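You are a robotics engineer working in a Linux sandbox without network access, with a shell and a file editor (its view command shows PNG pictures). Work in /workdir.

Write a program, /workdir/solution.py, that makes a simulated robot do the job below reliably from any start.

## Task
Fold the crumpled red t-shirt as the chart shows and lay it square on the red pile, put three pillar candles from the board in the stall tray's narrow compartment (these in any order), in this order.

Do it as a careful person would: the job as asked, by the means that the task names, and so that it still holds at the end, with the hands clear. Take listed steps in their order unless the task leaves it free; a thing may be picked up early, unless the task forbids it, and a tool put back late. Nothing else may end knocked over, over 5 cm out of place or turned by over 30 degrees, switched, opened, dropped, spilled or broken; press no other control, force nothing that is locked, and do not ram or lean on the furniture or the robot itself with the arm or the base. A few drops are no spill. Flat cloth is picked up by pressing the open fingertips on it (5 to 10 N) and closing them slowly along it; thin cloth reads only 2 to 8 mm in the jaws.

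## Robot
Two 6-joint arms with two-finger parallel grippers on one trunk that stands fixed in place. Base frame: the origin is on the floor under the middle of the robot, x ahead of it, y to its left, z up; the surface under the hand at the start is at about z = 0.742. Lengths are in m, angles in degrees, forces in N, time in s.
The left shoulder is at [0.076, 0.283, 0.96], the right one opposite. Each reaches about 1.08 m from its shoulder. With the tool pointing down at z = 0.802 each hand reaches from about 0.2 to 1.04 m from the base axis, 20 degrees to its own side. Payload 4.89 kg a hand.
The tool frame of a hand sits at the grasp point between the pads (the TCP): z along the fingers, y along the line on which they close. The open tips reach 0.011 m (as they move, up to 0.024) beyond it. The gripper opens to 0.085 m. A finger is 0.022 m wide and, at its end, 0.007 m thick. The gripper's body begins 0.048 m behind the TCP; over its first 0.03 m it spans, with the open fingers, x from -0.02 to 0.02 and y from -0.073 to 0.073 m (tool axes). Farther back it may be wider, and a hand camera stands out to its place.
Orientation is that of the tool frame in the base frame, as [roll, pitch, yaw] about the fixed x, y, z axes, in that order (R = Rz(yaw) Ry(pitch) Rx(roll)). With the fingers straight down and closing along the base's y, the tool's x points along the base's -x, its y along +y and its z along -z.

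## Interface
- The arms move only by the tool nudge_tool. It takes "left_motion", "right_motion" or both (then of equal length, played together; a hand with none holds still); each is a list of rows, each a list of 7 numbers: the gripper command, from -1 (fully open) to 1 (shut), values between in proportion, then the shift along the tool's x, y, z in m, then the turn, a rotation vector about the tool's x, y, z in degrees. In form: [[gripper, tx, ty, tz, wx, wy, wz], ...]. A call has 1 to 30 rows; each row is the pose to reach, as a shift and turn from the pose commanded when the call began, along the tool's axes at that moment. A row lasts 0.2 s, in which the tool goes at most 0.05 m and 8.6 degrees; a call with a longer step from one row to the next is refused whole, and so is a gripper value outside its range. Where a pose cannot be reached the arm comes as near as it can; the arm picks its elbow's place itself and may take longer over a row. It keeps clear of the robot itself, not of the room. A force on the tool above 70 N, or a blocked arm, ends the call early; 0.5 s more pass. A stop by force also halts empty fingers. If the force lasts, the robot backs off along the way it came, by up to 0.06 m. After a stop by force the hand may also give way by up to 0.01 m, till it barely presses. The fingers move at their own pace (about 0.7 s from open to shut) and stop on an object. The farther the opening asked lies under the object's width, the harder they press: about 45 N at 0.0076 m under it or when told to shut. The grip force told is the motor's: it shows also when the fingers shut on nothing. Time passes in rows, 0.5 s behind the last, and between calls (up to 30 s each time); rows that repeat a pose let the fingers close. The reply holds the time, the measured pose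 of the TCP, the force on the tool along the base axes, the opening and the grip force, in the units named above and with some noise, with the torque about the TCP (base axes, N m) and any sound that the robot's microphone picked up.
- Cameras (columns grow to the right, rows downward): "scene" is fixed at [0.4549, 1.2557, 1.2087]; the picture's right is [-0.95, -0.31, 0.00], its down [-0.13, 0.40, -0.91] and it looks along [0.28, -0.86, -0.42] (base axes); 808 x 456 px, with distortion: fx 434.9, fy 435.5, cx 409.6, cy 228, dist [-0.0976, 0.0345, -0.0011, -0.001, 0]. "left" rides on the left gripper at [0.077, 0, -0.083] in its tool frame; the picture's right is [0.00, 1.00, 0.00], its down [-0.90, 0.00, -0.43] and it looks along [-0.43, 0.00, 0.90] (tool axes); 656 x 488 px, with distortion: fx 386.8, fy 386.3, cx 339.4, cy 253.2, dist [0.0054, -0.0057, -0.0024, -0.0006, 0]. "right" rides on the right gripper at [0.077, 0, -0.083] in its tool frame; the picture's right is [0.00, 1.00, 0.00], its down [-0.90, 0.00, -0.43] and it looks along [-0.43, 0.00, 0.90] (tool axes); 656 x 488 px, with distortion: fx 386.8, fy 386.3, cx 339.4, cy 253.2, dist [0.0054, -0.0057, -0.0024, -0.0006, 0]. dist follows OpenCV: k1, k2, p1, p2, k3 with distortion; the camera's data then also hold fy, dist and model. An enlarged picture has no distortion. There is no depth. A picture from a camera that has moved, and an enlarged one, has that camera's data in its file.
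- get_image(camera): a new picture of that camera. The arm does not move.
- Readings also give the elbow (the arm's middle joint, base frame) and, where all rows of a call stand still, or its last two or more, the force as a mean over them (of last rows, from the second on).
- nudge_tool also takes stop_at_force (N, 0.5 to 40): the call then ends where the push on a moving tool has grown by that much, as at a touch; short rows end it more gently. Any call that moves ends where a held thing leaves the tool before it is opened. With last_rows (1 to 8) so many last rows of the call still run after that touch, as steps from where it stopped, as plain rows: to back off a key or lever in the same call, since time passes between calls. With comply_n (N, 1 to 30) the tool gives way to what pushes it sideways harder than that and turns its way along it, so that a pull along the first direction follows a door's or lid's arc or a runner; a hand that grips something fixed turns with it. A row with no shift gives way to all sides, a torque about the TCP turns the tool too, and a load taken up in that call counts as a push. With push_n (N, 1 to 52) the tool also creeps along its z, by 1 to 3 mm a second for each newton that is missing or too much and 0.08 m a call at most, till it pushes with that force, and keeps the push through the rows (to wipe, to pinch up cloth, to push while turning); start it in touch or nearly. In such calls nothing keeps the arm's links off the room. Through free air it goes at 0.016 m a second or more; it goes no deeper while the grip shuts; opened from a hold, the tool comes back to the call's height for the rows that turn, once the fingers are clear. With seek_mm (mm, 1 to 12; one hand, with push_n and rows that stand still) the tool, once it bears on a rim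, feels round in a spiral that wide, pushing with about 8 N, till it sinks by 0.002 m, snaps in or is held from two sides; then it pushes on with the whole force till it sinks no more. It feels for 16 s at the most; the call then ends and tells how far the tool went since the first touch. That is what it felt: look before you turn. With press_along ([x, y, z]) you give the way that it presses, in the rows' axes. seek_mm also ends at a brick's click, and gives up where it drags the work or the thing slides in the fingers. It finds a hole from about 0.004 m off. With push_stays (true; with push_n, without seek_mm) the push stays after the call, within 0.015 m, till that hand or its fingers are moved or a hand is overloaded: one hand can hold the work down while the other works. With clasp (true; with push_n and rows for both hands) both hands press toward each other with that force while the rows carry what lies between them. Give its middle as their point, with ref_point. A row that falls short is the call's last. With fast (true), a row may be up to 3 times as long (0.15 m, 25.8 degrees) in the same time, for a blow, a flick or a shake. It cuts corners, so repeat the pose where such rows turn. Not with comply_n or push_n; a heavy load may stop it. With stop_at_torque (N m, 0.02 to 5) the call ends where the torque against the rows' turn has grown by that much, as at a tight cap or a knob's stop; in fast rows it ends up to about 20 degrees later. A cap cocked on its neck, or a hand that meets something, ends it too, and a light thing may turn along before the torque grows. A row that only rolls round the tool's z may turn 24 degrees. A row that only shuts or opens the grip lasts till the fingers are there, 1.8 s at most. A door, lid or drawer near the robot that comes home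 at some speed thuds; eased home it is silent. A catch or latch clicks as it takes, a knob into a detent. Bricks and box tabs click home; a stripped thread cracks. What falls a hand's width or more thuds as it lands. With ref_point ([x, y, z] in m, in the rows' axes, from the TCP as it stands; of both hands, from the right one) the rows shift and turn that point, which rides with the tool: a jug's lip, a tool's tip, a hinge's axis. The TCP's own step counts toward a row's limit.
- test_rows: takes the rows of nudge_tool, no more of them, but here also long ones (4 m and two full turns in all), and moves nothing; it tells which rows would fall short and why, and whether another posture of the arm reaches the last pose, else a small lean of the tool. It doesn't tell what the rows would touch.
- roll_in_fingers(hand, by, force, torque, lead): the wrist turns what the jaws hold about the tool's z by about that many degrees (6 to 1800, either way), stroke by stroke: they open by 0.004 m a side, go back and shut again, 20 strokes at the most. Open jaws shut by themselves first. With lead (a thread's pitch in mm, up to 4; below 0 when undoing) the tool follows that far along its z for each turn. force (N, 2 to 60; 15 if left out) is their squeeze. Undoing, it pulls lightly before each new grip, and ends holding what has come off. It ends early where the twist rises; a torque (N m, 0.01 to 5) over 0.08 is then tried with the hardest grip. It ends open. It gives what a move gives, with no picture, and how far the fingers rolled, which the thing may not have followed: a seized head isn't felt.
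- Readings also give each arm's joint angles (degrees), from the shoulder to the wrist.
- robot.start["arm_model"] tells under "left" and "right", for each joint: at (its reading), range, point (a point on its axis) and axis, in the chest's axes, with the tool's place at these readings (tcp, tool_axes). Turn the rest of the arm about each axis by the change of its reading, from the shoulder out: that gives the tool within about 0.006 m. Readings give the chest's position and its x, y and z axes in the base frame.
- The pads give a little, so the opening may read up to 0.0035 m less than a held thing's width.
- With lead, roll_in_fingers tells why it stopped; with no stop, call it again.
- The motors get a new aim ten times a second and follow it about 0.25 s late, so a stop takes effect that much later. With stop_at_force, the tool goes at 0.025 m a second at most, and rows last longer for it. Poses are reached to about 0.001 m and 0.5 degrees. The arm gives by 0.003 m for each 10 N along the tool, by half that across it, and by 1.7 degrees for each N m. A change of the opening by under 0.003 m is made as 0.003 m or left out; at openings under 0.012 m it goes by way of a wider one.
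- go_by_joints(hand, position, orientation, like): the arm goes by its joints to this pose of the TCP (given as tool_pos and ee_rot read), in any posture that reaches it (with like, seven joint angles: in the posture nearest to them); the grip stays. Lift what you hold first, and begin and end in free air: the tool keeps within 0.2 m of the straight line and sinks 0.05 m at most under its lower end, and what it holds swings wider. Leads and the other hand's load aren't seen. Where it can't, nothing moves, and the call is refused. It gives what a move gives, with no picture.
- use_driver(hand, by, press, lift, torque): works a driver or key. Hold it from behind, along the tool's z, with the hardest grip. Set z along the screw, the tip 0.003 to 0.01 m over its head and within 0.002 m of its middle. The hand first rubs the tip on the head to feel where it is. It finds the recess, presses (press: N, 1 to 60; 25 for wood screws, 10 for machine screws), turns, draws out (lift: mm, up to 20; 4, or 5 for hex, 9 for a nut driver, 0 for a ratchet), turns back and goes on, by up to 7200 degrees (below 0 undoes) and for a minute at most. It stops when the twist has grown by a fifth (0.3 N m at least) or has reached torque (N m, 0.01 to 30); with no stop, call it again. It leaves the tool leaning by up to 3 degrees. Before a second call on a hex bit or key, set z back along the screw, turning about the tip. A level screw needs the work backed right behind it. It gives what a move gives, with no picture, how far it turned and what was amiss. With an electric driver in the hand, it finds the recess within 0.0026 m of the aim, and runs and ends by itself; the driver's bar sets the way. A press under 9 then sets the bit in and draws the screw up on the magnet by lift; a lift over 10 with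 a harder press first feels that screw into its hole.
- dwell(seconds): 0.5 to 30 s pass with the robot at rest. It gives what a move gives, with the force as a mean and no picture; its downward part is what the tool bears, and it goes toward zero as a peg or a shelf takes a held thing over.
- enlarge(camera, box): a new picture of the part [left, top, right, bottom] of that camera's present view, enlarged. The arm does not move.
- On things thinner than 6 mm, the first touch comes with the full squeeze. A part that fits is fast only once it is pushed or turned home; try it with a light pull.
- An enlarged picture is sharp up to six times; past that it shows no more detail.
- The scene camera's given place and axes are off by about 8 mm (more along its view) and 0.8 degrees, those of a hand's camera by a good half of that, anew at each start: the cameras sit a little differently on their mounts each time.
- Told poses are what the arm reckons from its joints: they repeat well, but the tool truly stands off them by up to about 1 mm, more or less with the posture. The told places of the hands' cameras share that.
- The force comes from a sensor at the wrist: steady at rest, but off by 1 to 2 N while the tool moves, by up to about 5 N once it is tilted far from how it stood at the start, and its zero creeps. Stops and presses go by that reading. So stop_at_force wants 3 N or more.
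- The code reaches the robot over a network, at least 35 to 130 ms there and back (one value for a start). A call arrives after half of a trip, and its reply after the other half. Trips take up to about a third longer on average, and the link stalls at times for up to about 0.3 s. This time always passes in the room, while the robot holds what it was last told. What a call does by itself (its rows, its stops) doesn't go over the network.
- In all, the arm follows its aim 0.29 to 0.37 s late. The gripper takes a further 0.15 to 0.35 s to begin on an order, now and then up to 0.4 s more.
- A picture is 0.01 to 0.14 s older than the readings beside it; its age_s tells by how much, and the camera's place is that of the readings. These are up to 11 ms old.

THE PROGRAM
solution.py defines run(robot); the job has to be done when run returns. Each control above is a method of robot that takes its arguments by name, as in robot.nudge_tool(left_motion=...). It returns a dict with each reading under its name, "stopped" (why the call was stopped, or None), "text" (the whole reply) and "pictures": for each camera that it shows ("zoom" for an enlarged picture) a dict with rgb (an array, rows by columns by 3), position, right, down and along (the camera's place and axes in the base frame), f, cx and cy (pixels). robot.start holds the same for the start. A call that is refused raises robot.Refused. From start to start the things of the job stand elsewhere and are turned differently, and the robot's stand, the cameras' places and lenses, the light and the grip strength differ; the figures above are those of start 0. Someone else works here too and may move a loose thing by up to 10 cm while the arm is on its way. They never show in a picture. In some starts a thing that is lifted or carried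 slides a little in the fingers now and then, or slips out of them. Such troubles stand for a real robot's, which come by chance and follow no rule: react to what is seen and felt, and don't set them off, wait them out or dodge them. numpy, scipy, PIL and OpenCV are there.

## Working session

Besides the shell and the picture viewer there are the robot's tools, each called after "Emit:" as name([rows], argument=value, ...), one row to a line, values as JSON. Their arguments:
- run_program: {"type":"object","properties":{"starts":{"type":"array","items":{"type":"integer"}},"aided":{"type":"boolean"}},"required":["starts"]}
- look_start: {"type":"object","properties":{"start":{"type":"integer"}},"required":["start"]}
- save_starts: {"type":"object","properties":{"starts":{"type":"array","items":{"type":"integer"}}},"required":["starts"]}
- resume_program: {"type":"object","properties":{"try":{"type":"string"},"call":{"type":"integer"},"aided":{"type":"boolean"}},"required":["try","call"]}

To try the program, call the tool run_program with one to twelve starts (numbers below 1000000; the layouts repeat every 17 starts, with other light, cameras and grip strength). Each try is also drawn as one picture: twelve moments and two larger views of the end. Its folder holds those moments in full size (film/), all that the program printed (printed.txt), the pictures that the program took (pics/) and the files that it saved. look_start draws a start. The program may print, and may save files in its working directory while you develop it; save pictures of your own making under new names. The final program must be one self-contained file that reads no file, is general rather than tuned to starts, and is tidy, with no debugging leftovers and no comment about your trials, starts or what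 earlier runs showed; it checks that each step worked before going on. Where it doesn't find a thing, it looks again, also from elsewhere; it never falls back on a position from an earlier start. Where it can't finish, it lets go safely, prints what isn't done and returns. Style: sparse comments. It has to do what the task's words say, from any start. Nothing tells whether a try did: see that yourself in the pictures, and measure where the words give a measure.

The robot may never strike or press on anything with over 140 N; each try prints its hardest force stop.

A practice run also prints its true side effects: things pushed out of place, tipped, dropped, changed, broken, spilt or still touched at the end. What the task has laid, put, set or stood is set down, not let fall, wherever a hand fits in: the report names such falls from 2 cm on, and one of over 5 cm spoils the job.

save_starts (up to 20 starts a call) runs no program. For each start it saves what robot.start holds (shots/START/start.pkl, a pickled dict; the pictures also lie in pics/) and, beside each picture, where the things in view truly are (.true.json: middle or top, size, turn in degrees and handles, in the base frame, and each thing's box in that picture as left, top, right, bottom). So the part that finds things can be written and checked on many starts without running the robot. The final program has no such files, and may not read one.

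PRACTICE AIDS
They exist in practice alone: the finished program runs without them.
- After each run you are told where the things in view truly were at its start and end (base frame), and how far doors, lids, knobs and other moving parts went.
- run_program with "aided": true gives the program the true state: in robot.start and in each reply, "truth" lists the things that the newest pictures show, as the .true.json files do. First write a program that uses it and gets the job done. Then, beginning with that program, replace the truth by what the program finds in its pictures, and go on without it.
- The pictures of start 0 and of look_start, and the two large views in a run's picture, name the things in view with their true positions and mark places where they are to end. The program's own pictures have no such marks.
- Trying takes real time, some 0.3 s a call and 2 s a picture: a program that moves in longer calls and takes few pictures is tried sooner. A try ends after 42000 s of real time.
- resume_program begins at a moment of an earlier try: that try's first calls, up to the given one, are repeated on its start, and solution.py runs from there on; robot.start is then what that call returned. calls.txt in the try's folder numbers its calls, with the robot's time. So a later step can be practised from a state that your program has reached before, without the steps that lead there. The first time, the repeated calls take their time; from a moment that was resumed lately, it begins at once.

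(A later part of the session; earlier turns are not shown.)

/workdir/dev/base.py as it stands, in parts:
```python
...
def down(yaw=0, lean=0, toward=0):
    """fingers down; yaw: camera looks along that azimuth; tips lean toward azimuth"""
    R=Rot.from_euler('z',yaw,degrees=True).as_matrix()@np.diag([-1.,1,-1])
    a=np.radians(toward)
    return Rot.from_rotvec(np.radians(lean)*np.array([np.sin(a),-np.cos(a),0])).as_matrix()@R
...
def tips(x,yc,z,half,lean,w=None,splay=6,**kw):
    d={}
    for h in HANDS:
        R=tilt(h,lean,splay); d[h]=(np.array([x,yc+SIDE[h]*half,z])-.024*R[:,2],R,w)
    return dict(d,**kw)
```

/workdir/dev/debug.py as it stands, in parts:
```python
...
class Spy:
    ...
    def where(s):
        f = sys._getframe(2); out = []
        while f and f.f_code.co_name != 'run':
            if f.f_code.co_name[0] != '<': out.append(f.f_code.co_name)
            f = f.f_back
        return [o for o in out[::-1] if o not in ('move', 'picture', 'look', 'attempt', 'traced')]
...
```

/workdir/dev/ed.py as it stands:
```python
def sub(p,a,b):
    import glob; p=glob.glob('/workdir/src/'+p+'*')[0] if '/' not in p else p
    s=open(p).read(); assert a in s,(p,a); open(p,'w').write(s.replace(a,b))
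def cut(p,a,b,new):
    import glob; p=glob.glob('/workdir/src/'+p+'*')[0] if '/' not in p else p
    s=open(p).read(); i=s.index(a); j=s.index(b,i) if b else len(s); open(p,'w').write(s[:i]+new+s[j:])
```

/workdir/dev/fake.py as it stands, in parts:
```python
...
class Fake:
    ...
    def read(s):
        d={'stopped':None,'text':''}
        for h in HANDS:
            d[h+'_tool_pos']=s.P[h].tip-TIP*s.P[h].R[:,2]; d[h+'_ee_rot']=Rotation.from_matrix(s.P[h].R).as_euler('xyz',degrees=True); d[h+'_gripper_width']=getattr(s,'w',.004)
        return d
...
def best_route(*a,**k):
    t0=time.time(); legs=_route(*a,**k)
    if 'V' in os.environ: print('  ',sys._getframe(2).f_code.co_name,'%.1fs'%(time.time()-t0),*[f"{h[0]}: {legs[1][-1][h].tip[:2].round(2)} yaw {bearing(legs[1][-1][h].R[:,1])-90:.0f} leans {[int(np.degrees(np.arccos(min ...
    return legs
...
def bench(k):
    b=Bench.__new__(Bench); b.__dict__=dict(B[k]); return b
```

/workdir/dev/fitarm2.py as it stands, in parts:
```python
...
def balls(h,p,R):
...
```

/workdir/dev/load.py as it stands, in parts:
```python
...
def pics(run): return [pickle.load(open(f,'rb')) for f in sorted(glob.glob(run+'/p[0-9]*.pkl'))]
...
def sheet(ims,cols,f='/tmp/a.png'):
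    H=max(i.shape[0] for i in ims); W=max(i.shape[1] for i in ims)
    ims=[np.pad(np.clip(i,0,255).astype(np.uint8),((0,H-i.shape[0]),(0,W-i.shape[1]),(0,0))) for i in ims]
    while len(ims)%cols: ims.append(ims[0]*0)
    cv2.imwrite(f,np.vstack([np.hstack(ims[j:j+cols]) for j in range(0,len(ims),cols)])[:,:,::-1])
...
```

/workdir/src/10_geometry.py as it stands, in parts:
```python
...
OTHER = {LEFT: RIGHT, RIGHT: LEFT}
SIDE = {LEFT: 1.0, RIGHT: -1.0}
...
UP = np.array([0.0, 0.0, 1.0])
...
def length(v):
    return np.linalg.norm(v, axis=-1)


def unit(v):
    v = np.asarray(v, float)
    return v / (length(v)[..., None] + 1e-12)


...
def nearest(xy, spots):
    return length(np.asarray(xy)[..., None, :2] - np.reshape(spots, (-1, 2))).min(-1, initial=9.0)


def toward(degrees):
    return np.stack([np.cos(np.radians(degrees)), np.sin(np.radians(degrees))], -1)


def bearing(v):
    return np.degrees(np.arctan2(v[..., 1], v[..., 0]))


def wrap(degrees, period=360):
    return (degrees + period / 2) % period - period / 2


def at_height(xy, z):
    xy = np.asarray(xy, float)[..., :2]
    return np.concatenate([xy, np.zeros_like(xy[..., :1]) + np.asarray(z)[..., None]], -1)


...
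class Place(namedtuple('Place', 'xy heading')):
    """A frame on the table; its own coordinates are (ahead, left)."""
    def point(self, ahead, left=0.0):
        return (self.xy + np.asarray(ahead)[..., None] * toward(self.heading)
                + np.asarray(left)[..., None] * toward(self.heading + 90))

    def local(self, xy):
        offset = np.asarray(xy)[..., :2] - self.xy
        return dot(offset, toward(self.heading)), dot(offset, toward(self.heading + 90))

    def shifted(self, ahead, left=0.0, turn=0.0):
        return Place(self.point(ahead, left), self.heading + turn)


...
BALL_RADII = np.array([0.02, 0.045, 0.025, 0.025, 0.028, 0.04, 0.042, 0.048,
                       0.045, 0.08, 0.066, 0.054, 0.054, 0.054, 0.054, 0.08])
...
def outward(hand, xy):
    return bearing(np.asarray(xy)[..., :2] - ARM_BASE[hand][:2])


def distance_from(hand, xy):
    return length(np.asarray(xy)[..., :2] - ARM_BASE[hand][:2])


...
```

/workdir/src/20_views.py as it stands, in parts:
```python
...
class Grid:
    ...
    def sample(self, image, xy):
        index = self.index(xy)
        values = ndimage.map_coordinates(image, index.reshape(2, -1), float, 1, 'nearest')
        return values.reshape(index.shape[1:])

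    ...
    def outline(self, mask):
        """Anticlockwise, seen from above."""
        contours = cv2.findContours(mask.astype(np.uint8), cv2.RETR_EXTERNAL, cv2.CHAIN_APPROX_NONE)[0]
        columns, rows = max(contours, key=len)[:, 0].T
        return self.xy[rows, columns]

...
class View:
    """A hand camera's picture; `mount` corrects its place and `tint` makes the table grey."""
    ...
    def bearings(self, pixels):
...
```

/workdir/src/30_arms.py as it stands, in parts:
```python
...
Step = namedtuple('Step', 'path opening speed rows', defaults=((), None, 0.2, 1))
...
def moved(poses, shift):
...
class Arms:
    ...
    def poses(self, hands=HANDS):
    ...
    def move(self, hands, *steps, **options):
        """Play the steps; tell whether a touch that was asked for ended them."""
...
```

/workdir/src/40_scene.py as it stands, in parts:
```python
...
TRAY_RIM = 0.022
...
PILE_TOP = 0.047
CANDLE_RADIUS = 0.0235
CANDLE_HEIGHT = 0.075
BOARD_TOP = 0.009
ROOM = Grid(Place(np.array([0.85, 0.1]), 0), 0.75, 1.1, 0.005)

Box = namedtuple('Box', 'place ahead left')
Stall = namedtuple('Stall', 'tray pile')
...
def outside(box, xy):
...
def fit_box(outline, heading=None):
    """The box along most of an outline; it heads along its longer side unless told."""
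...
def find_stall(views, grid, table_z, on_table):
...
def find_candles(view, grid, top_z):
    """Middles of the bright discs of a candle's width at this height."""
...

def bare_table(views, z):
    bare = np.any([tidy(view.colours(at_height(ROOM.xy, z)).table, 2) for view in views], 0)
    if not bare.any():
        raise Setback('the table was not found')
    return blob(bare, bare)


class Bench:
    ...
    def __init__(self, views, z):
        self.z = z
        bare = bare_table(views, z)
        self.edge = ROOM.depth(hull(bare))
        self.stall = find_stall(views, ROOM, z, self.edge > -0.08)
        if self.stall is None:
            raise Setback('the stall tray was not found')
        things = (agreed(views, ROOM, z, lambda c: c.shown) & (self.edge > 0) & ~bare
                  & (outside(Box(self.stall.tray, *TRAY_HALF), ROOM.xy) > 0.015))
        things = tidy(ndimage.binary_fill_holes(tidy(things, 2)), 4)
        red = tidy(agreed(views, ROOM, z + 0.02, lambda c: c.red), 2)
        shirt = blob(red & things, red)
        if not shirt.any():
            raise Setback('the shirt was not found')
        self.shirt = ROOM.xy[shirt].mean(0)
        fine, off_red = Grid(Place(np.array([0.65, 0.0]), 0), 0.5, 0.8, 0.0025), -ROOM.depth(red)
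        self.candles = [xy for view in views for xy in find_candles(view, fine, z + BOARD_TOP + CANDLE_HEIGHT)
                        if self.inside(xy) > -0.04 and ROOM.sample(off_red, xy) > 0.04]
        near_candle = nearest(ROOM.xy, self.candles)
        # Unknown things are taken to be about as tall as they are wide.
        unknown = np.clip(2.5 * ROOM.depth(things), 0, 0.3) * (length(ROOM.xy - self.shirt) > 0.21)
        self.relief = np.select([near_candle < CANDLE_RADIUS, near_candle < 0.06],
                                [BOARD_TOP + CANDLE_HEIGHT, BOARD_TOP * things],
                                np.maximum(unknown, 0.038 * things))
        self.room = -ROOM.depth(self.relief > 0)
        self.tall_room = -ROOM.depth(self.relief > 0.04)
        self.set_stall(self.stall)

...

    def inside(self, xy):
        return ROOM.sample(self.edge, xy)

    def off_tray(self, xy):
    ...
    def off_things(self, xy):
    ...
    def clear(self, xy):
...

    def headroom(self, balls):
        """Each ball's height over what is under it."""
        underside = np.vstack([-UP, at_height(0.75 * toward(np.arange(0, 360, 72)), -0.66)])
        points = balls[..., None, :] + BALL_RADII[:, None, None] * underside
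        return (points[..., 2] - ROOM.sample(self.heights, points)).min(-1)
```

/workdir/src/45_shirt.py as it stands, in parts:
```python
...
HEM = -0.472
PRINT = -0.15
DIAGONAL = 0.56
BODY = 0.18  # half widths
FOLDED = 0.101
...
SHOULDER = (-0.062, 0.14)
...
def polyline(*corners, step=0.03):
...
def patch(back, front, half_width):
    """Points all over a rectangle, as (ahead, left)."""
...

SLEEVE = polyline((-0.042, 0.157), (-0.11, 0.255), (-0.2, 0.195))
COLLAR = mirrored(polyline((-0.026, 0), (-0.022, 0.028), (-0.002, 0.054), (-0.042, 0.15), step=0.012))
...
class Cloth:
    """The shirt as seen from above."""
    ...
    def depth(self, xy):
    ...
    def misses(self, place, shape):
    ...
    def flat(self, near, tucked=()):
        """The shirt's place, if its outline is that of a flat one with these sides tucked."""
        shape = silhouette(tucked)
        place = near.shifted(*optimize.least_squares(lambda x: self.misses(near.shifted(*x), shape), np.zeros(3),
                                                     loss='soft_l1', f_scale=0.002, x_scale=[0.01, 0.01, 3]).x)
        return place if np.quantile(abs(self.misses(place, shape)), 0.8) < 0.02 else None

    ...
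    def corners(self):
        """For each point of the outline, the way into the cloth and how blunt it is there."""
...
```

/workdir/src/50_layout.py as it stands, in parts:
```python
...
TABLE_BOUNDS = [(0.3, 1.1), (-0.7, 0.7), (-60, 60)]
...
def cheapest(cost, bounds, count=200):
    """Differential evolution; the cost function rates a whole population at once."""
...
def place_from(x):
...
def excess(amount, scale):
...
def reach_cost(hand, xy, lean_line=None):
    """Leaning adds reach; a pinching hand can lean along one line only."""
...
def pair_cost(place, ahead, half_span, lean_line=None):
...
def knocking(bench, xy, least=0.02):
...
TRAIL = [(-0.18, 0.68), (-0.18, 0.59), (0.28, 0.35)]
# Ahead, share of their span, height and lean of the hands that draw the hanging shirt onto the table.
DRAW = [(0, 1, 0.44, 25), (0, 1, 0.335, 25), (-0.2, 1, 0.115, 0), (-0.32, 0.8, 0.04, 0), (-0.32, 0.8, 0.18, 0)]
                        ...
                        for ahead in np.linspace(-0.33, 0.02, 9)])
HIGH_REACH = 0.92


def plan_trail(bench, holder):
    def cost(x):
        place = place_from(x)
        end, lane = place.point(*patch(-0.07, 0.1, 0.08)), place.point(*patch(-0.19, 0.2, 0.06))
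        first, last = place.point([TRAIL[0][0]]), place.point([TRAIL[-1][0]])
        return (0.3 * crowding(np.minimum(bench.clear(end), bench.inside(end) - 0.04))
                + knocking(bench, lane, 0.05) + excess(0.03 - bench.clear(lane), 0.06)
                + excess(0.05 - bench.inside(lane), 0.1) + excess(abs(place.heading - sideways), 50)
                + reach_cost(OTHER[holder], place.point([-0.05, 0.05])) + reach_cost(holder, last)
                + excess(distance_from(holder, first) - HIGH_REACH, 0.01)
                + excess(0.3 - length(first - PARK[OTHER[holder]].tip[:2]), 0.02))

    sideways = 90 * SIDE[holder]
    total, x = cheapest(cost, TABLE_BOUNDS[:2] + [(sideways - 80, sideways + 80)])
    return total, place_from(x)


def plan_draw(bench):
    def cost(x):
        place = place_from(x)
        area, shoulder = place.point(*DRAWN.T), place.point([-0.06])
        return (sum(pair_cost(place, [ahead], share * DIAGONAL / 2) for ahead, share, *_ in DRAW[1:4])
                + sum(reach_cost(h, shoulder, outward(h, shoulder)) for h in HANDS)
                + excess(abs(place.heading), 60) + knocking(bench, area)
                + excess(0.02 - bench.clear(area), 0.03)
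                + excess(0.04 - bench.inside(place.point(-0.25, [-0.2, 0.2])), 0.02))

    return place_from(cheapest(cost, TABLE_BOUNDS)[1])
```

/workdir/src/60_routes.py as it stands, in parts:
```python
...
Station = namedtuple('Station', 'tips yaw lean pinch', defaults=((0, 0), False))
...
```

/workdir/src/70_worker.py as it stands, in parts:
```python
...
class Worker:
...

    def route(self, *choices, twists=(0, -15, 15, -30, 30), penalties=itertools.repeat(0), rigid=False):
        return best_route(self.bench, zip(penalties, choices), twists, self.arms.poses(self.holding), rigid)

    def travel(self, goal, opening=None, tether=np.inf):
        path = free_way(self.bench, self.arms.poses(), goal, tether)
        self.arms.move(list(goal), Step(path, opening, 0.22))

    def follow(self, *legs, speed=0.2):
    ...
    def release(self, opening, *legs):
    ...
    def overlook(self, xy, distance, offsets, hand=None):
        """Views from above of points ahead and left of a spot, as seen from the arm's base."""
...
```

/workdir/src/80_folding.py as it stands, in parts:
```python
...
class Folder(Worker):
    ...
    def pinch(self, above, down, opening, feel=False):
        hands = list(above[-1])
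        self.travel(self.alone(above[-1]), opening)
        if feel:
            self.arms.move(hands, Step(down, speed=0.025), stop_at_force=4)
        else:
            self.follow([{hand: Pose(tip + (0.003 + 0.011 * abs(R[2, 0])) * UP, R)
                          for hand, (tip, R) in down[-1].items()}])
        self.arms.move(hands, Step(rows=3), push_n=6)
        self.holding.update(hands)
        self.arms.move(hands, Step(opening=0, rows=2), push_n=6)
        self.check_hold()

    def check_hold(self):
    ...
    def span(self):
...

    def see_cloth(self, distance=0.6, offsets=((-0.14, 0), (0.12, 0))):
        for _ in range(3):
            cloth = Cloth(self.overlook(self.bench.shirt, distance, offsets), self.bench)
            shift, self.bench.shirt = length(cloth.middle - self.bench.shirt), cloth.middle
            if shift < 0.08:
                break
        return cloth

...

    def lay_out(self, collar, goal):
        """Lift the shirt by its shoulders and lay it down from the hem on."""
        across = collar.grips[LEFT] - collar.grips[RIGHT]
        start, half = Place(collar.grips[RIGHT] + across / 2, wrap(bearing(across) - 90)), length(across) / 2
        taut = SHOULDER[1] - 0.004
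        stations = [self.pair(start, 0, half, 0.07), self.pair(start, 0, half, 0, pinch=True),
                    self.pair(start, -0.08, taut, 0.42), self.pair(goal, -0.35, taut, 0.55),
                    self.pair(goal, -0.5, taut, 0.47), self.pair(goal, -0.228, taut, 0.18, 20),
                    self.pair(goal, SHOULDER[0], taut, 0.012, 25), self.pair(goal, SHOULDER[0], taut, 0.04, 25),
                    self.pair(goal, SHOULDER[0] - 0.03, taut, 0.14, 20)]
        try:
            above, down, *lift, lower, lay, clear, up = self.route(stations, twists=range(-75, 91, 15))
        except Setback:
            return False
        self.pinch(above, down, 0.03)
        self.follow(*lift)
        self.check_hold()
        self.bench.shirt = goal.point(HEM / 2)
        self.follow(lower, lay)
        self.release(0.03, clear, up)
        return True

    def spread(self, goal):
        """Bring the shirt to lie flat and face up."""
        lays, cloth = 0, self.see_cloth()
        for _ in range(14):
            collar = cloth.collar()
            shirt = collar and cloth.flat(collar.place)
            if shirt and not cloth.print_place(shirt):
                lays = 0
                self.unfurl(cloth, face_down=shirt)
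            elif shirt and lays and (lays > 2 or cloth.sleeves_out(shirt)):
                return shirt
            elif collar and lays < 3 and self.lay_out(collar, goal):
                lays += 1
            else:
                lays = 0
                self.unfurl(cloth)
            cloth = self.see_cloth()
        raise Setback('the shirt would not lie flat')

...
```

View /tmp/a.png

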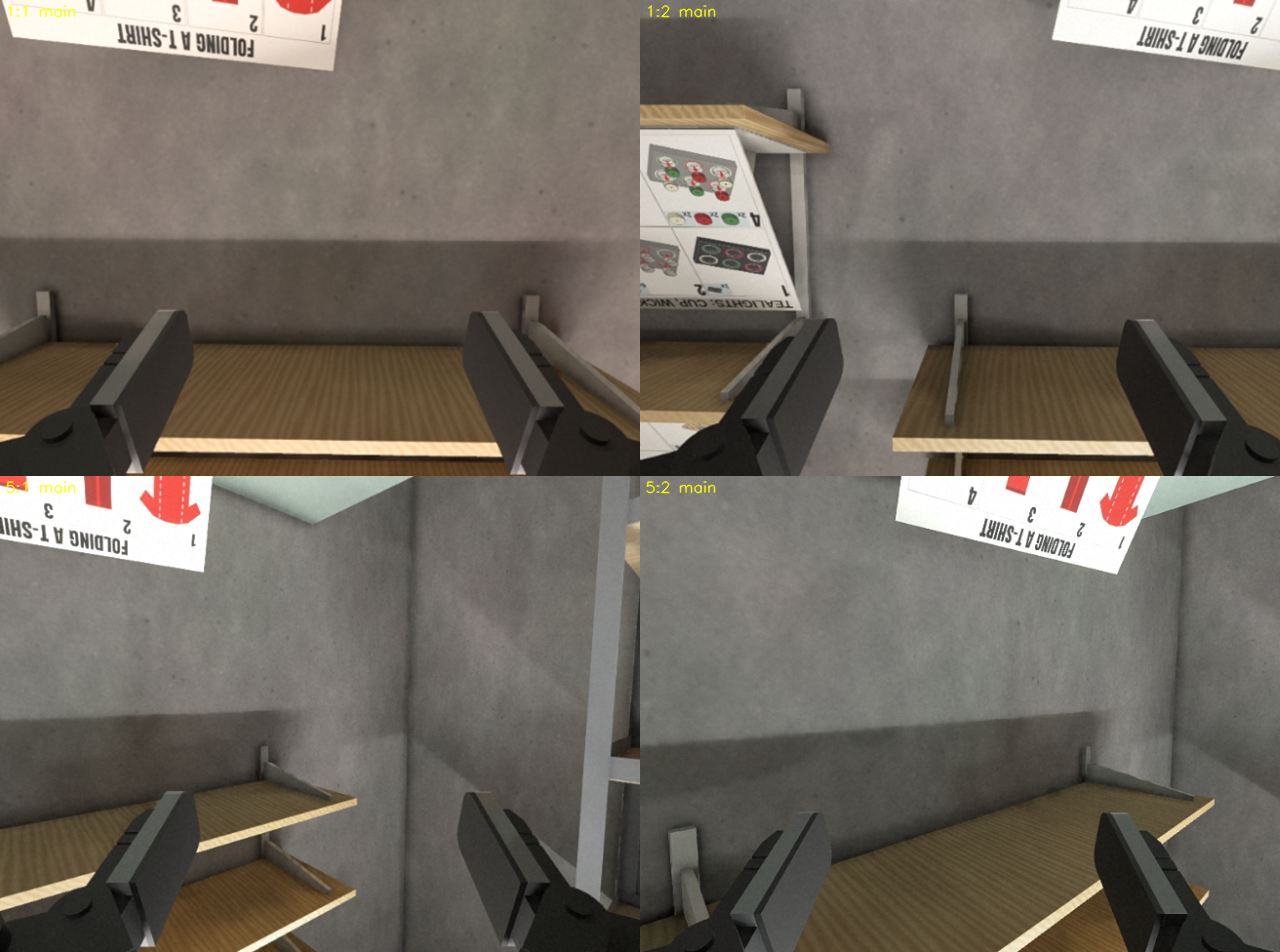

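```bash
cd /workdir && cat dev/fake.py && cat > /tmp/tri.py <<'E'
import pickle,glob,numpy as np
exec(open('/workdir/dev/fake.py').read())
def V(run,n): return View(pickle.load(open(f'runs/{run}/p{n:03d}.pkl','rb')))
def ray(v,px): return v.eye,(v.bearings([px])@v.axes.T)[0]
def tri(*rs):
    A=sum(np.eye(3)-np.outer(d,d) for e,d in rs); b=sum((np.eye(3)-np.outer(d,d))@e for e,d in rs); return np.linalg.solve(A,b)
k=656/640
a,b=V('045_start5',1),V('045_start5',2)
P=lambda x,y:(x*k,y*k)
for name,p,q in [('front lower',(356,802-476),(1214-640,802-476)),('upper',(356,892-476),(1208-640,892-476)),('bracket foot',(264,747-476),(1086-640,747-476))]:
    print(name,tri(ray(a,P(*p)),ray(b,P(*q))))
z=tri(ray(a,P(356,800-476)),ray(b,P(1213-640,798-476)))[2]
def atz(v,px,z): e,d=ray(v,px); return e+d*(z-e[2])/d[2]
for p in [(1213-640,798-476),(990-640,948-476),(1088-640,782-476),(840-640,858-476)]: print(p,atz(b,P(*p),z))
a,b=V('045_start1',1),V('045_start1',2)
for p in [(893-640,438),(928-640,346),(1150-640,440)]: print(p,atz(b,P(*p),z))
for p in [(0,434),(497,443),(60,343),(520,347)]: print(p,atz(a,P(*p),z))
for p in [(829-640,150),(745-640,105),(0,105),(0,125)]: print('leaflet',p,atz(b,P(*p),1.15))
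for k in (1,5):
    B=bench(k); m=B.edge>0; box=cv2.minAreaRect(np.float32(ROOM.xy[m])); print(k,box,cv2.boxPoints(box))
E
python3 /tmp/tri.py
```

```text
exec(open('/workdir/dev/load.py').read())
class Fake:
    class Refused(Exception): pass
    def __init__(s):
        s.P=dict(PARK); s.t=0; s.start=s.read()
    def read(s):
        d={'stopped':None,'text':''}
        for h in HANDS:
            d[h+'_tool_pos']=s.P[h].tip-TIP*s.P[h].R[:,2]; d[h+'_ee_rot']=Rotation.from_matrix(s.P[h].R).as_euler('xyz',degrees=True); d[h+'_gripper_width']=getattr(s,'w',.004)
        return d
    def nudge_tool(s,**kw):
        path=None
        for h in HANDS:
            if h+'_motion' in kw:
                rows=np.array(kw[h+'_motion']); p,R=s.P[h]; tcp=p-TIP*R[:,2]
                assert length(np.diff(np.vstack([[0,0,0],rows[:,1:4]]),axis=0)).max()<.05
                path=path or [dict(s.P) for _ in rows]
                for st,r in zip(path,rows):
                    R1=R@turned(r[4:]); st[h]=Pose(tcp+R@r[1:4]+TIP*R1[:,2],R1)
        s.P=path[-1]; s.t+=.2*len(path)+.5
        m=slack(None,path).min()
        if m<-.004: st=path[slack(None,path).argmin()]; print('   SLACK %.3f'%m,[(st[h].tip.round(2),posture(h,st[h]).round(2),arm_shape(h,st[h])[1]) for h in HANDS],sys._getframe(2).f_code.co_name,sys._getframe(3).f_code.co_name)
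        return s.read()
_route=best_route
def best_route(*a,**k):
    t0=time.time(); legs=_route(*a,**k)
    if 'V' in os.environ: print('  ',sys._getframe(2).f_code.co_name,'%.1fs'%(time.time()-t0),*[f"{h[0]}: {legs[1][-1][h].tip[:2].round(2)} yaw {bearing(legs[1][-1][h].R[:,1])-90:.0f} leans {[int(np.degrees(np.arccos(min(1,-l[-1][h].R[2,2])))+.5) for l in legs]}" for h in legs[0][0]])
    return legs
B=pickle.load(open('/tmp/benches.pkl','rb'))
def bench(k):
    b=Bench.__new__(Bench); b.__dict__=dict(B[k]); return b
front lower [1.3952 0.3048 1.4753]
upper [1.3997 0.3071 1.6947]
bracket foot [1.5748 0.0632 1.3761]
(573, 322) [1.4062 0.3096 1.4694]
(350, 472) [ 0.9007 -0.2321  1.4694]
(448, 306) [1.5587 0.067  1.4694]
(200, 382) [ 1.0987 -0.4481  1.4694]
(253, 438) [ 0.9583 -0.3403  1.4694]
(288, 346) [ 1.2539 -0.3352  1.4694]
(510, 440) [ 0.9559 -0.0503  1.4694]
(0, 434) [ 0.9606 -0.1291  1.4694]
(497, 443) [0.9477 0.4315 1.4694]
(60, 343) [ 1.2595 -0.275   1.4694]
(520, 347) [1.244  0.6029 1.4694]
leaflet (189, 150) [ 0.9531 -0.4002  1.15  ]
leaflet (105, 105) [ 0.7878 -0.3883  1.15  ]
leaflet (0, 105) [ 0.7888 -0.4527  1.15  ]
leaflet (0, 125) [ 0.8425 -0.4997  1.15  ]
1 ((0.8188310265541077, 0.1549811065196991), (0.8257797360420227, 1.2432254552841187), 0.9240444302558899) [[ 0.396   0.7699]
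 [ 0.416  -0.4732]
 [ 1.2417 -0.4599]
 [ 1.2216  0.7832]]Traceback (most recent call last):
  File "/tmp/tri.py", line 20, in <module>
    B=bench(k); m=B.edge>0; box=cv2.minAreaRect(np.float32(ROOM.xy[m])); print(k,box,cv2.boxPoints(box))
  File "<string>", line 31, in bench
TypeError: 'Bench' object is not subscriptable
```

```bash
cd /workdir && cat dev/load.py dev/benches.py dev/layouts.py /tmp/t1.py; cat > /tmp/rect.py <<'E'
exec(open('/workdir/dev/fake.py').read())
for k in range(17):
    b=bench(k); box=fit_box(ROOM.outline(b.edge>0)); p=box.place
    if p.local(np.zeros(2))[1]>0: p=p.shifted(0,0,180)
    wall=p.shifted(0,box.left,90)
    print(k,p.xy.round(2),'%.0f'%wrap(wall.heading),'size %.3f %.3f'%(2*box.ahead,2*box.left),'robot',np.round(wall.local(np.zeros(2)),2),'heap',np.round(wall.local(b.shirt),2),'tray',np.round(wall.local(b.stall.tray.xy),2), np.round(cv2.minAreaRect(np.float32(ROOM.xy[b.edge>0]))[1],2))
E
python3 /tmp/rect.py
```

```text
import glob,pickle,sys,os,time,re,json
for _f in sorted(glob.glob('/workdir/src/*.py')): exec(compile(open(_f).read(),_f,'exec'))
np.set_printoptions(precision=4, suppress=True, linewidth=200)
def pics(run): return [pickle.load(open(f,'rb')) for f in sorted(glob.glob(run+'/p[0-9]*.pkl'))]
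def runs(*pat): return sorted([r for p in pat for r in glob.glob(f'/workdir/runs/{p}'+('' if '_' in p else '_*'))],key=lambda r:int(r.split('start')[-1]))
def truth(P):
    T={}
    for p in P:
        for t in p.get('truth') or []:
            L=T.setdefault(t['name'],[]); k=t.get('centre',t.get('top'))
            if not any(np.allclose(k,u.get('centre',u.get('top')),atol=.003) for u in L): L.append(t)
    return T
def sheet(ims,cols,f='/tmp/a.png'):
    H=max(i.shape[0] for i in ims); W=max(i.shape[1] for i in ims)
    ims=[np.pad(np.clip(i,0,255).astype(np.uint8),((0,H-i.shape[0]),(0,W-i.shape[1]),(0,0))) for i in ims]
    while len(ims)%cols: ims.append(ims[0]*0)
    cv2.imwrite(f,np.vstack([np.hstack(ims[j:j+cols]) for j in range(0,len(ims),cols)])[:,:,::-1])
def upright(im,label=''):
    im=np.ascontiguousarray(np.clip(im,0,255)[::-1,::-1].astype(np.uint8)); cv2.putText(im,str(label),(3,15),0,.5,(255,255,0),1,cv2.LINE_AA); return im
exec(open('/workdir/dev/load.py').read())
M=pickle.load(open('/tmp/mounts.pkl','rb')); ims=[]; B={}
for run in runs('036','037'):
    P=pics(run); T=truth(P); zt=T['pillar candle'][0]['foot_top_z'][0]-.009
    tint={h:table_tint([p for p in P if p['cam']==h]) for h in HANDS}
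    V=[View(p,M[run][p['cam']],tint[p['cam']]) for p in P]
    b=Bench(V,zt); B[int(run.split('start')[-1])]=b.__dict__
pickle.dump(B,open('/tmp/benches.pkl','wb'))
exec(open('/workdir/dev/fake.py').read())
ims=[]; PL=pickle.load(open('/tmp/plans2.pkl','rb')) if os.path.exists('/tmp/plans2.pkl') else {}
g=Grid(Place(np.array([0.75, 0.1]), 0), 0.55, 0.8, float(os.environ.get('C',0.0042)))
def draw(im,pts,c): cv2.polylines(im,[np.int32(g.index(pts).T[:,::-1]*16)],True,c,1,cv2.LINE_AA,4)
def rect(p,a0,a1,l): return p.point(np.array([a0,a0,a1,a1]),np.array([-l,l,l,-l]))
for k in map(int,sys.argv[1:] or B):
    b=bench(k)
    t0=time.time(); L=plan_layout(b); s=L.flat
    h=ROOM.sample(b.heights-b.z,g.xy); im=np.dstack([60*(b.inside(g.xy)>0)+np.sqrt(abs(h))*400]*3).clip(0,255).astype(np.uint8)
    for hd,c in((LEFT,(0,150,0)),(RIGHT,(0,100,255))):
        for R in(.927,1.03): im[abs(length(g.xy-ARM_BASE[hd][:2])-R)<.002]=c
        T=plan_trail(b,hd)[1]; draw(im,T.point(np.array([-.16,0,0,0,.28]),np.array([0,0,.02,0,0])),c)
    D=plan_draw(b); draw(im,D.point(np.array([-.32,-.32,-.12,.04,.04,-.12]),np.array([-.22,.22,.22,.13,-.13,-.22])),(255,255,255)); print('shoulder',[distance_from(h,D.point(-.06)).round(3) for h in HANDS])
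    draw(im,rect(s,HEM,-.03,BODY),(255,0,0))
    for sg in(1,-1): draw(im,s.point(*(SLEEVE*(1,sg)).T),(255,0,0))
    s=after_tuck(s,L.side,L.drags); L2=plan_layout(b,s,[-L.side]); s=after_tuck(s,L2.side,L2.drags)
    draw(im,rect(s,HEM,0,FOLDED),(255,255,0))
    H=plan_handover(b,strip_box(s),0); PL[k]=(L,L2,s,H)
    if H.tray is not None: draw(im,rect(H.tray,-TRAY_HALF[0],*TRAY_HALF),(0,255,255))
    if H.rest is not None: draw(im,rect(H.rest,-PACKET,PACKET,FOLDED),(255,0,255))
    print(k,'%.0fs cost %.1f %.1f %.1f'%(time.time()-t0,L.cost,L2.cost,H.cost),L.flat.xy.round(2),round(L.flat.heading),L.side,L.drags.round(2),L2.drags.round(2),H.tray is not None,H.rest is not None)
    ims.append(upright(im,k))
pickle.dump(PL,open('/tmp/plans2.pkl','wb'))
sheet(ims,5)
exec(open('/workdir/dev/fake.py').read())
for k in map(int,sys.argv[1:] or B):
    b=bench(k); D=plan_draw(b)
    for h in HANDS:
        c,T=plan_trail(b,h); d=distance_from(h,b.shirt)
        print(k,h,'heap %.2f'%d,'cost %.1f'%c,T.xy.round(2),round(T.heading),'draw',D.xy.round(2),round(D.heading))
        f=Folder(Fake()); f.bench=b; f.look=lambda h:None
        try:
            xy=b.shirt-.06*toward(outward(h,b.shirt)) if d<1.08 else D.point(-.3)
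            a,dn=f.route(*[[Station({h:at_height(xy,b.z+z)},y,pinch=True) for z in(.06,.012)] for y in range(0,180,30)],twists=[0]); f.pinch(a,dn,.04,True)
            f.trail(h,T); o=OTHER[h]
            f.overlook(T.xy,.42,[(-.03,0)],o)
            a,dn=f.route([Station({o:at_height(T.xy,b.z+z)},T.heading,pinch=True) for z in(.06,.012)]); f.pinch(a,dn,.04,True)
            f.draw(D)
        except Setback as e:
            import traceback; print('   FAIL',e,[x.name for x in traceback.extract_tb(e.__traceback__)])
        b.shirt=B[k]['shirt']
0 [0.94 0.4 ] -14 size 1.241 0.822 robot [-1.23 -0.62] heap [-0.41 -0.43] tray [-0.59  0.27] [1.25 0.83]
1 [0.82 0.14] 1 size 1.198 0.819 robot [-1.23 -0.12] heap [-0.34 -0.43] tray [-0.6   0.27] [0.83 1.24]
2 [ 1.  -0.1] -13 size 1.241 0.819 robot [-1.41 -0.13] heap [-0.31 -0.46] tray [-0.6   0.27] [1.25 0.83]
3 [0.76 0.19] -1 size 1.227 0.819 robot [-1.17 -0.2 ] heap [-0.36 -0.45] tray [-0.61  0.27] [1.24 0.83]
4 [0.82 0.13] -10 size 1.237 0.819 robot [-1.19 -0.28] heap [-0.39 -0.42] tray [-0.6   0.28] [1.25 0.82]
5 [0.97 0.03] -44 size 1.241 0.821 robot [-1.09 -0.69] heap [-0.32 -0.47] tray [-0.59  0.36] [1.25 0.83]
6 [0.92 0.06] -32 size 1.243 0.820 robot [-1.16 -0.54] heap [-0.36 -0.46] tray [-0.58  0.26] [1.25 0.82]
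7 [0.73 0.12] 8 size 1.201 0.822 robot [-1.15 -0.01] heap [-0.33 -0.45] tray [-0.59  0.23] [0.83 1.25]
8 [0.8  0.51] -2 size 1.190 0.820 robot [-1.2  -0.54] heap [-0.39 -0.43] tray [-0.61  0.28] [1.25 0.83]
9 [ 0.96 -0.17] -14 size 1.242 0.824 robot [-1.38 -0.08] heap [-0.33 -0.49] tray [-0.6   0.28] [1.25 0.83]
10 [0.93 0.02] -31 size 1.243 0.820 robot [-1.2 -0.5] heap [-0.35 -0.48] tray [-0.58  0.27] [1.25 0.83]
11 [0.81 0.09] -14 size 1.239 0.826 robot [-1.18 -0.28] heap [-0.41 -0.44] tray [-0.59  0.28] [1.25 0.84]
12 [0.73 0.13] -11 size 1.236 0.817 robot [-1.1  -0.27] heap [-0.33 -0.47] tray [-0.59  0.3 ] [1.25 0.83]
13 [0.72 0.13] 1 size 1.237 0.821 robot [-1.14 -0.12] heap [-0.36 -0.46] tray [-0.58  0.28] [0.83 1.25]
14 [ 1.07 -0.08] -6 size 1.241 0.821 robot [-1.48 -0.04] heap [-0.32 -0.46] tray [-0.6   0.34] [1.25 0.83]
15 [ 0.98 -0.11] -9 size 1.241 0.824 robot [-1.4  -0.05] heap [-0.33 -0.47] tray [-0.59  0.26] [1.25 0.83]
16 [0.74 0.08] 14 size 1.187 0.820 robot [-1.15  0.1 ] heap [-0.37 -0.45] tray [-0.6   0.37] [0.83 1.19]
```

```bash
cd /workdir && ls runs/032_start37 runs/044_start1 | head -80; cat > /tmp/v.py <<'E'
exec(open('/workdir/dev/load.py').read())
P=pics('runs/044_start1'); Q=pics('runs/032_start37')
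print([(p['tag'],p['rgb'].shape) for p in Q])
ims=[P[-1]['rgb']]+[q['rgb'] for q in Q[-3:]]
sheet([cv2.resize(i,None,fx=488/i.shape[0],fy=488/i.shape[0])[:,:656] for i in ims],2)
E
python3 /tmp/v.py
```

```text
runs/032_start37:
calls.txt
film
film.png
log.txt
p001.pkl
p002.pkl
p003.pkl
p004.pkl
p005.pkl
p006.pkl
p007.pkl
p008.pkl
p009.pkl
pics
printed.txt
solution.py

runs/044_start1:
calls.txt
film
film.png
log.txt
p001.pkl
p002.pkl
p003.pkl
p004.pkl
p005.pkl
p006.pkl
p007.pkl
p008.pkl
p009.pkl
p010.pkl
p011.pkl
p012.pkl
p013.pkl
p014.pkl
p015.pkl
p016.pkl
p017.pkl
p018.pkl
p019.pkl
p020.pkl
p021.pkl
p022.pkl
p023.pkl
p024.pkl
p025.pkl
p026.pkl
p027.pkl
p028.pkl
p029.pkl
p030.pkl
p031.pkl
p032.pkl
p033.pkl
p034.pkl
p035.pkl
p036.pkl
p037.pkl
p038.pkl
p039.pkl
p040.pkl
p041.pkl
p042.pkl
p043.pkl
p044.pkl
p045.pkl
p046.pkl
p047.pkl
p048.pkl
p049.pkl
p050.pkl
p051.pkl
p052.pkl
p053.pkl
p054.pkl
p055.pkl
p056.pkl
p057.pkl
[('lift', (455, 808, 3)), ('hang', (455, 808, 3)), ('', (456, 808, 3)), ('above', (455, 808, 3)), ('', (456, 808, 3)), ('q1', (455, 808, 3)), ('laid', (455, 808, 3)), ('rel', (455, 808, 3)), ('top', (488, 656, 3))]
```

View /tmp/a.png

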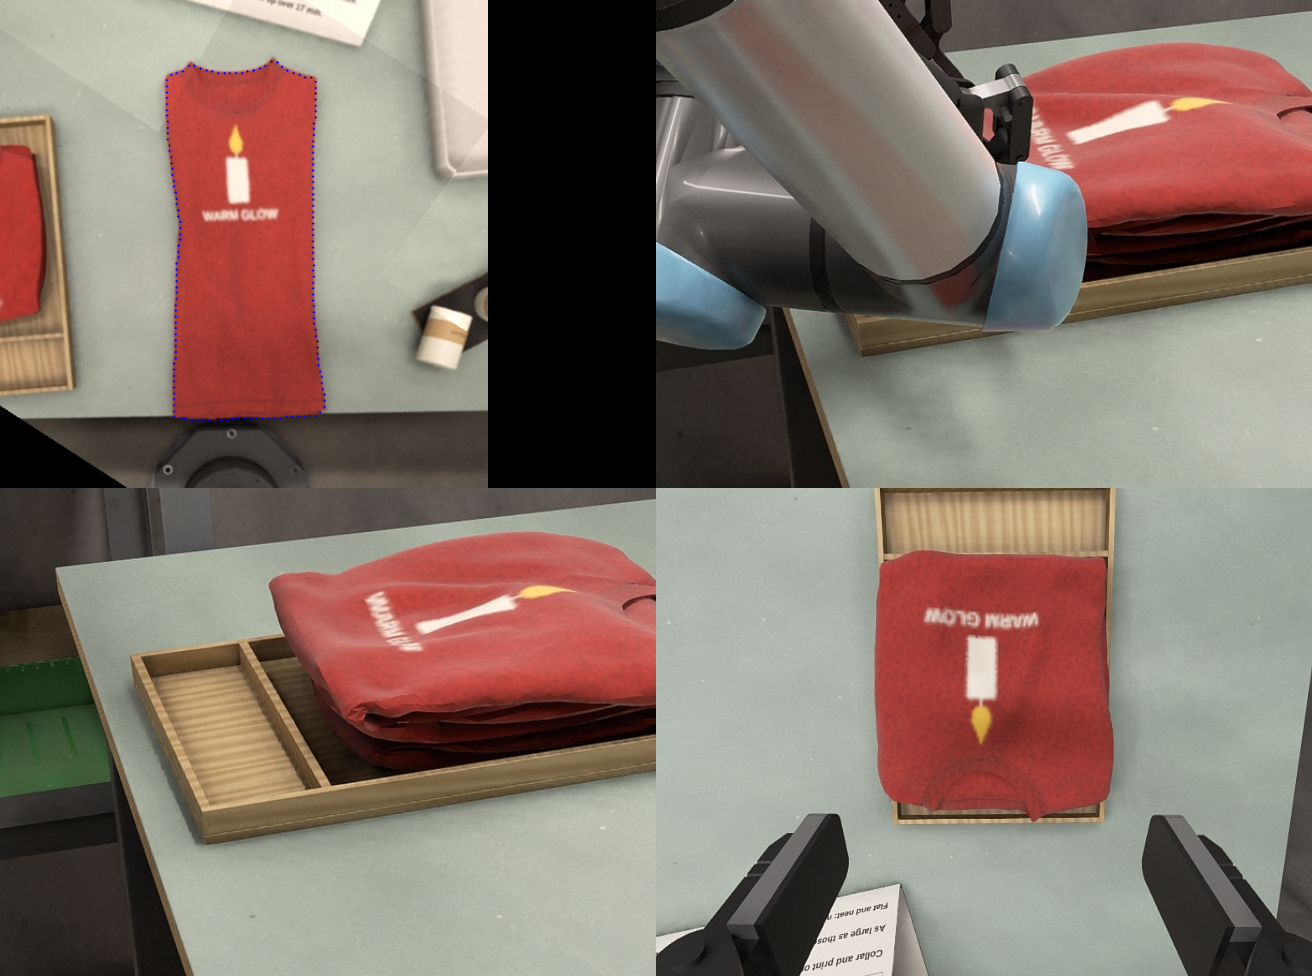

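```bash
cd /workdir && cat > /tmp/e.py <<'E'
exec(open('/workdir/dev/ed.py').read())
sub('40',"BOARD_TOP = 0.009\n","BOARD_TOP = 0.009\nSHELF_DEPTH = 0.32  # of the shelves on the wall behind the table\nSHELF_HEIGHT = 0.69\n")
sub('40','''def bare_table(views, z):''','''def distinct(spots):
    return [xy for i, xy in enumerate(spots) if nearest(xy, spots[:i]) > 1.5 * CANDLE_RADIUS]


def bare_table(views, z):''')
sub('40','''        self.stall = find_stall(views, ROOM''','''        top = fit_box(ROOM.outline(self.edge > 0))
        back = -np.sign(top.place.local(np.zeros(2))[1]) * top.left
        self.shelves = Box(top.place.shifted(0, back), top.ahead, SHELF_DEPTH)
        self.stall = find_stall(views, ROOM''')
cut('40','''        self.candles = [xy for view''','''    def inside(self''','''        tops = [xy for view in views for xy in find_candles(view, fine, z + BOARD_TOP + CANDLE_HEIGHT)]
        self.candles = distinct([xy for xy in tops if self.inside(xy) > -0.04 and ROOM.sample(off_red, xy) > 0.04])
        # Unknown things are taken to be about as tall as they are wide.
        unknown = np.clip(2.5 * ROOM.depth(things), 0, 0.3) * (length(ROOM.xy - self.shirt) > 0.21)
        self.relief = things * np.where(nearest(ROOM.xy, self.candles) < 0.06, BOARD_TOP, np.maximum(unknown, 0.038))
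        self.update()

    def update(self, **changes):
        vars(self).update(changes)
        relief = np.where(nearest(ROOM.xy, self.candles) < CANDLE_RADIUS, BOARD_TOP + CANDLE_HEIGHT, self.relief)
        self.room, self.tall_room = -ROOM.depth(relief > 0), -ROOM.depth(relief > 0.04)
        heights = np.maximum.reduce([relief, TRAY_RIM * (self.off_tray(ROOM.xy) < 0),
                                     (PILE_TOP + 0.02) * (outside(self.stall.pile, ROOM.xy) < 0)])
        self.heights = self.z + ndimage.maximum_filter(heights, 5)

''')
cut('40','''    def headroom(self''',None,'''    def off_shelves(self, xy):
        return abs(self.shelves.place.local(xy)[1]) - self.shelves.left

    def headroom(self, balls):
        """Each ball's distance from what is under it, and from the shelves, which hang lower beside the table."""
        underside = np.vstack([-UP, at_height(0.75 * toward(np.arange(0, 360, 72)), -0.66)])
        points = balls[..., None, :] + BALL_RADII[:, None, None] * underside
        below = np.minimum(self.z + SHELF_HEIGHT - balls[..., 2],
                           self.shelves.ahead - abs(self.shelves.place.local(balls)[0]))
        return np.minimum((points[..., 2] - ROOM.sample(self.heights, points)).min(-1),
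                          np.maximum(self.off_shelves(balls), below) - BALL_RADII)
''')
sub('45','''        return place if np.quantile(abs(self.misses(place, shape)), 0.8) < 0.02 else None''','''        misses = abs(self.misses(place, shape))
        return place if np.quantile(misses, 0.8) < 0.02 and misses.max() < 0.05 else None''')
sub('45',"DIAGONAL = 0.56\n","DIAGONAL = 0.566  # from a hem corner to the other side's sleeve tip\nSLEEVE_TIP = (-0.11, 0.255)\n")
sub('45',"(-0.11, 0.255), (-0.2","SLEEVE_TIP, (-0.2")
cut('50','''# Ahead, share of their span''','''HIGH_REACH =''','''# To draw the hanging shirt onto the table, collar first: ahead and height of the hand at the sleeve tip,
# and of the hand at the hem from there.
DRAW = [(0.06, 0.24, 0, 0.36), (0.05, 0.14, 0, 0.36), (-0.11, 0.025, 0, 0.36), (-0.11, 0.025, -0.33, 0.015),
        (-0.11, 0.16, -0.33, 0.015)]
DRAWN = np.concatenate([polyline((0.04, left), (-0.29 + 0.83 * left, left)) for left in np.linspace(-0.15, 0.15, 7)]
                       + [polyline((-0.04, 0.16), (-0.08, 0.26)), polyline((-0.02, -0.2), (-0.45, -0.2)),
                          polyline((-0.08, -0.25), (-0.36, -0.25))])
''')
sub('50','''                + excess(distance_from(holder, first) - HIGH_REACH, 0.01)
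''','''                + height_cost(bench, holder, first)
''')
sub('50','''def plan_trail(''','''def height_cost(bench, hand, xy):
    return excess(distance_from(hand, xy) - HIGH_REACH, 0.01) + excess(0.05 - bench.off_shelves(xy), 0.01)


def plan_trail(''')
cut('50','def plan_draw(',None,'''def plan_draw(bench, holder):
    def cost(x):
        place = place_from(x)
        area, collar = place.point(*(DRAWN * (1, -side)).T), place.point(*patch(-0.12, 0.03, 0.17))
        return (pair_cost(place, [SHOULDER[0] + 0.03], SHOULDER[1]) + excess(abs(place.heading), 40)
                + reach_cost(OTHER[holder], place.point([DRAW[0][0]], -side * SLEEVE_TIP[1]))
                + reach_cost(holder, place.point([HEM + 0.02], side * BODY))
                + height_cost(bench, holder, place.point([DRAW[0][0]], side * BODY))
                + knocking(bench, area) + excess(-bench.clear(area), 0.04) + excess(0.01 - bench.clear(collar), 0.015)
                + excess(0.04 - bench.inside(place.point(-0.25, [-0.2, 0.2])), 0.02))

    side = SIDE[holder]
    return place_from(cheapest(cost, TABLE_BOUNDS)[1])
''')
cut('80','    def see_cloth(','    def lay_out(','''    def see_cloth(self, close=False):
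        for _ in range(3):
            offsets = [(-0.03, 0)] if close else [(-0.14, 0), (0.12, 0)]
            cloth = Cloth(self.overlook(self.bench.shirt, 0.42 if close else 0.6, offsets), self.bench)
            shift, self.bench.shirt = length(cloth.middle - self.bench.shirt), cloth.middle
            if shift < 0.08:
                break
        return cloth

    def corner(self, cloth, costs):
        """A hand, a sharp corner heading into the cloth, and ways to pinch it; by a rim, closing along it."""
        bench = self.bench
        inward, blunt = cloth.corners()
        spots = cloth.outline + 0.013 * inward
        unfit = excess(0.015 - np.minimum(bench.inside(spots), bench.off_tray(spots))[:, None], 0.005)
        costs = {h: costs[h] + 50 * blunt + unfit + reach_cost(h, spots[:, None], outward(h, spots[:, None]))
                 for h in costs}
        hand = min(costs, key=lambda h: costs[h].min())
        spot, way_in = spots[costs[hand].argmin()], inward[costs[hand].argmin()]
        corner, off_rim, ways = Place(spot, bearing(way_in)), bench.clear(spot), []
        if abs(off_rim) < 0.05:
            around = toward(np.arange(0, 360, 30))
            way_in = np.sign(off_rim) * unit(bench.clear(spot + 0.015 * around) @ around)
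        for twist in range(-60, 91, 30):
            xy = spot + max(0.022 + 0.024 * abs(toward(twist)[1]) - abs(off_rim), 0) * way_in
            ways.append((abs(twist) / 10, [Station({hand: at_height(xy, bench.z + z)}, bearing(way_in) + twist,
                                                   pinch=True) for z in (0.06, 0.012)]))
        return hand, corner, ways

    def trail(self, holder, corner, ways, place):
        """Let the shirt hang from one corner, then drag its lowest part straight on the table."""
        def onward(yaw):
            return [Station({holder: at_height(xy, self.bench.z + z)}, yaw) for xy, z in points]

        top = cheapest(lambda x: height_cost(self.bench, holder, x.T[0, :, None])
                       + excess(length(x.T[0, :, None] - corner.xy), 0.05), TABLE_BOUNDS[:2])[1]
        points = [(top, TRAIL[0][1])] + [(place.point(ahead), z) for ahead, z in TRAIL]
        turn = wrap(place.heading + 25 * SIDE[holder] - corner.heading)
        above, down, *lift, lower, drag = self.route(*(
            (penalty + abs(wrap(more)) / 10,
             way + [Station({holder: way[0].tips[holder] + 0.2 * UP}, way[0].yaw)] + onward(way[0].yaw + turn + more))
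            for penalty, way in ways for more in (0, -40, 40, -80, 80, -360 * np.sign(turn))), twists=[0])
        self.pinch(above, down, 0.04, feel=True)
        self.follow(*lift)
        self.check_hold()
        self.bench.shirt = place.xy
        self.follow(lower, drag, speed=0.12)
        self.check_hold()

    def take_far_end(self, hand, place):
        end = place.xy
        for _ in range(3):
            cloth = Cloth(self.overlook(end, 0.42, [(-0.03, 0)], hand), self.bench)
            distances = length(cloth.outline - place.point(0.5))
            aim, end = end, cloth.outline[distances.argmax()]
            if length(end - aim) < 0.1:
                break
        self.pinch(*self.route(*self.corner(cloth, {hand: -400 * distances})[2], twists=[0]), 0.04, feel=True)

    def draw(self, holder, place):
        """Stretch the shirt between the hands and draw what hangs from them onto the table."""
        def station(span, ahead, height, back, higher):
            sleeve = at_height(place.point(ahead, -side * SLEEVE_TIP[1]), self.bench.z + height)
            to_hem = at_height(place.point(back, side * (SLEEVE_TIP[1] + BODY)) - place.xy, higher)
            return Station({OTHER[holder]: sleeve, holder: sleeve + to_hem * span / DIAGONAL},
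                           place.heading, 30 * toward(place.heading + 40 * side))

        side = SIDE[holder]
        bar, stretch, *_ = self.route([station(self.span(), *DRAW[0])] + [station(DIAGONAL + 0.015, *d) for d in DRAW])
        self.travel(bar[-1], tether=self.span() + 0.005)
        self.arms.move(HANDS, Step(stretch, speed=0.025), stop_at_force=4)
        self.check_hold()
        self.bench.shirt = place.point(-0.17)
        *legs, up = self.route([station(self.span() - 0.016, *d) for d in DRAW])
        self.follow(*legs)
        self.release(0.05, up)

    def unfurl(self, cloth, face_down=None):
        """Take the shirt by two opposite ends; a hand that reaches across turns it over."""
        trails = {hand: plan_trail(self.bench, hand) for hand in HANDS}
        costs = {h: cost - 15 * place.local(cloth.middle)[0] for h, (cost, place) in trails.items()}
        if face_down:
            costs = {h: costs[h] + 100 * (SIDE[h] * face_down.local(cloth.outline)[1] > -0.12) for h in HANDS}
        holder, corner, ways = self.corner(cloth, costs)
        self.trail(holder, corner, ways, trails[holder][1])
        self.take_far_end(OTHER[holder], trails[holder][1])
        self.draw(holder, plan_draw(self.bench, holder))

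''')
sub('80',"lays, cloth = 0, self.see_cloth()","lays, cloth = 0, self.see_cloth(close=self.bench.off_things(self.bench.shirt) < 0)")
sub('80',"self.arms.move(hands, Step(down, speed=0.025), stop_at_force=4)","self.arms.move(hands, Step([moved(down[-1], -0.015 * UP)], speed=0.025), stop_at_force=4)")
cut('70','    def route(','    def travel(','''    def route(self, *choices, twists=(0, -15, 15, -30, 30), rigid=False):
        """Each choice is a list of stations, or a penalty and such a list."""
        choices = [choice if isinstance(choice, tuple) else (0, choice) for choice in choices]
        return best_route(self.bench, choices, twists, self.arms.poses(self.holding), rigid)

''')
E
python3 /tmp/e.py; python3 dev/benches.py; python3 - <<'E'
exec(open('/workdir/dev/fake.py').read())
for k in B: b=bench(k); print(k,np.round(b.candles,3).tolist(), b.stall.tray.xy.round(2), round(b.stall.tray.heading))
E
```

```text
Traceback (most recent call last):
  File "/workdir/dev/benches.py", line 7, in <module>
    b=Bench(V,zt); B[int(run.split('start')[-1])]=b.__dict__
  File "/workdir/src/40_scene.py", line 125, in __init__
    raise Setback('the stall tray was not found')
Setback: the stall tray was not found
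Traceback (most recent call last):
  File "<stdin>", line 2, in <module>
AttributeError: 'Bench' object has no attribute 'candles'
```

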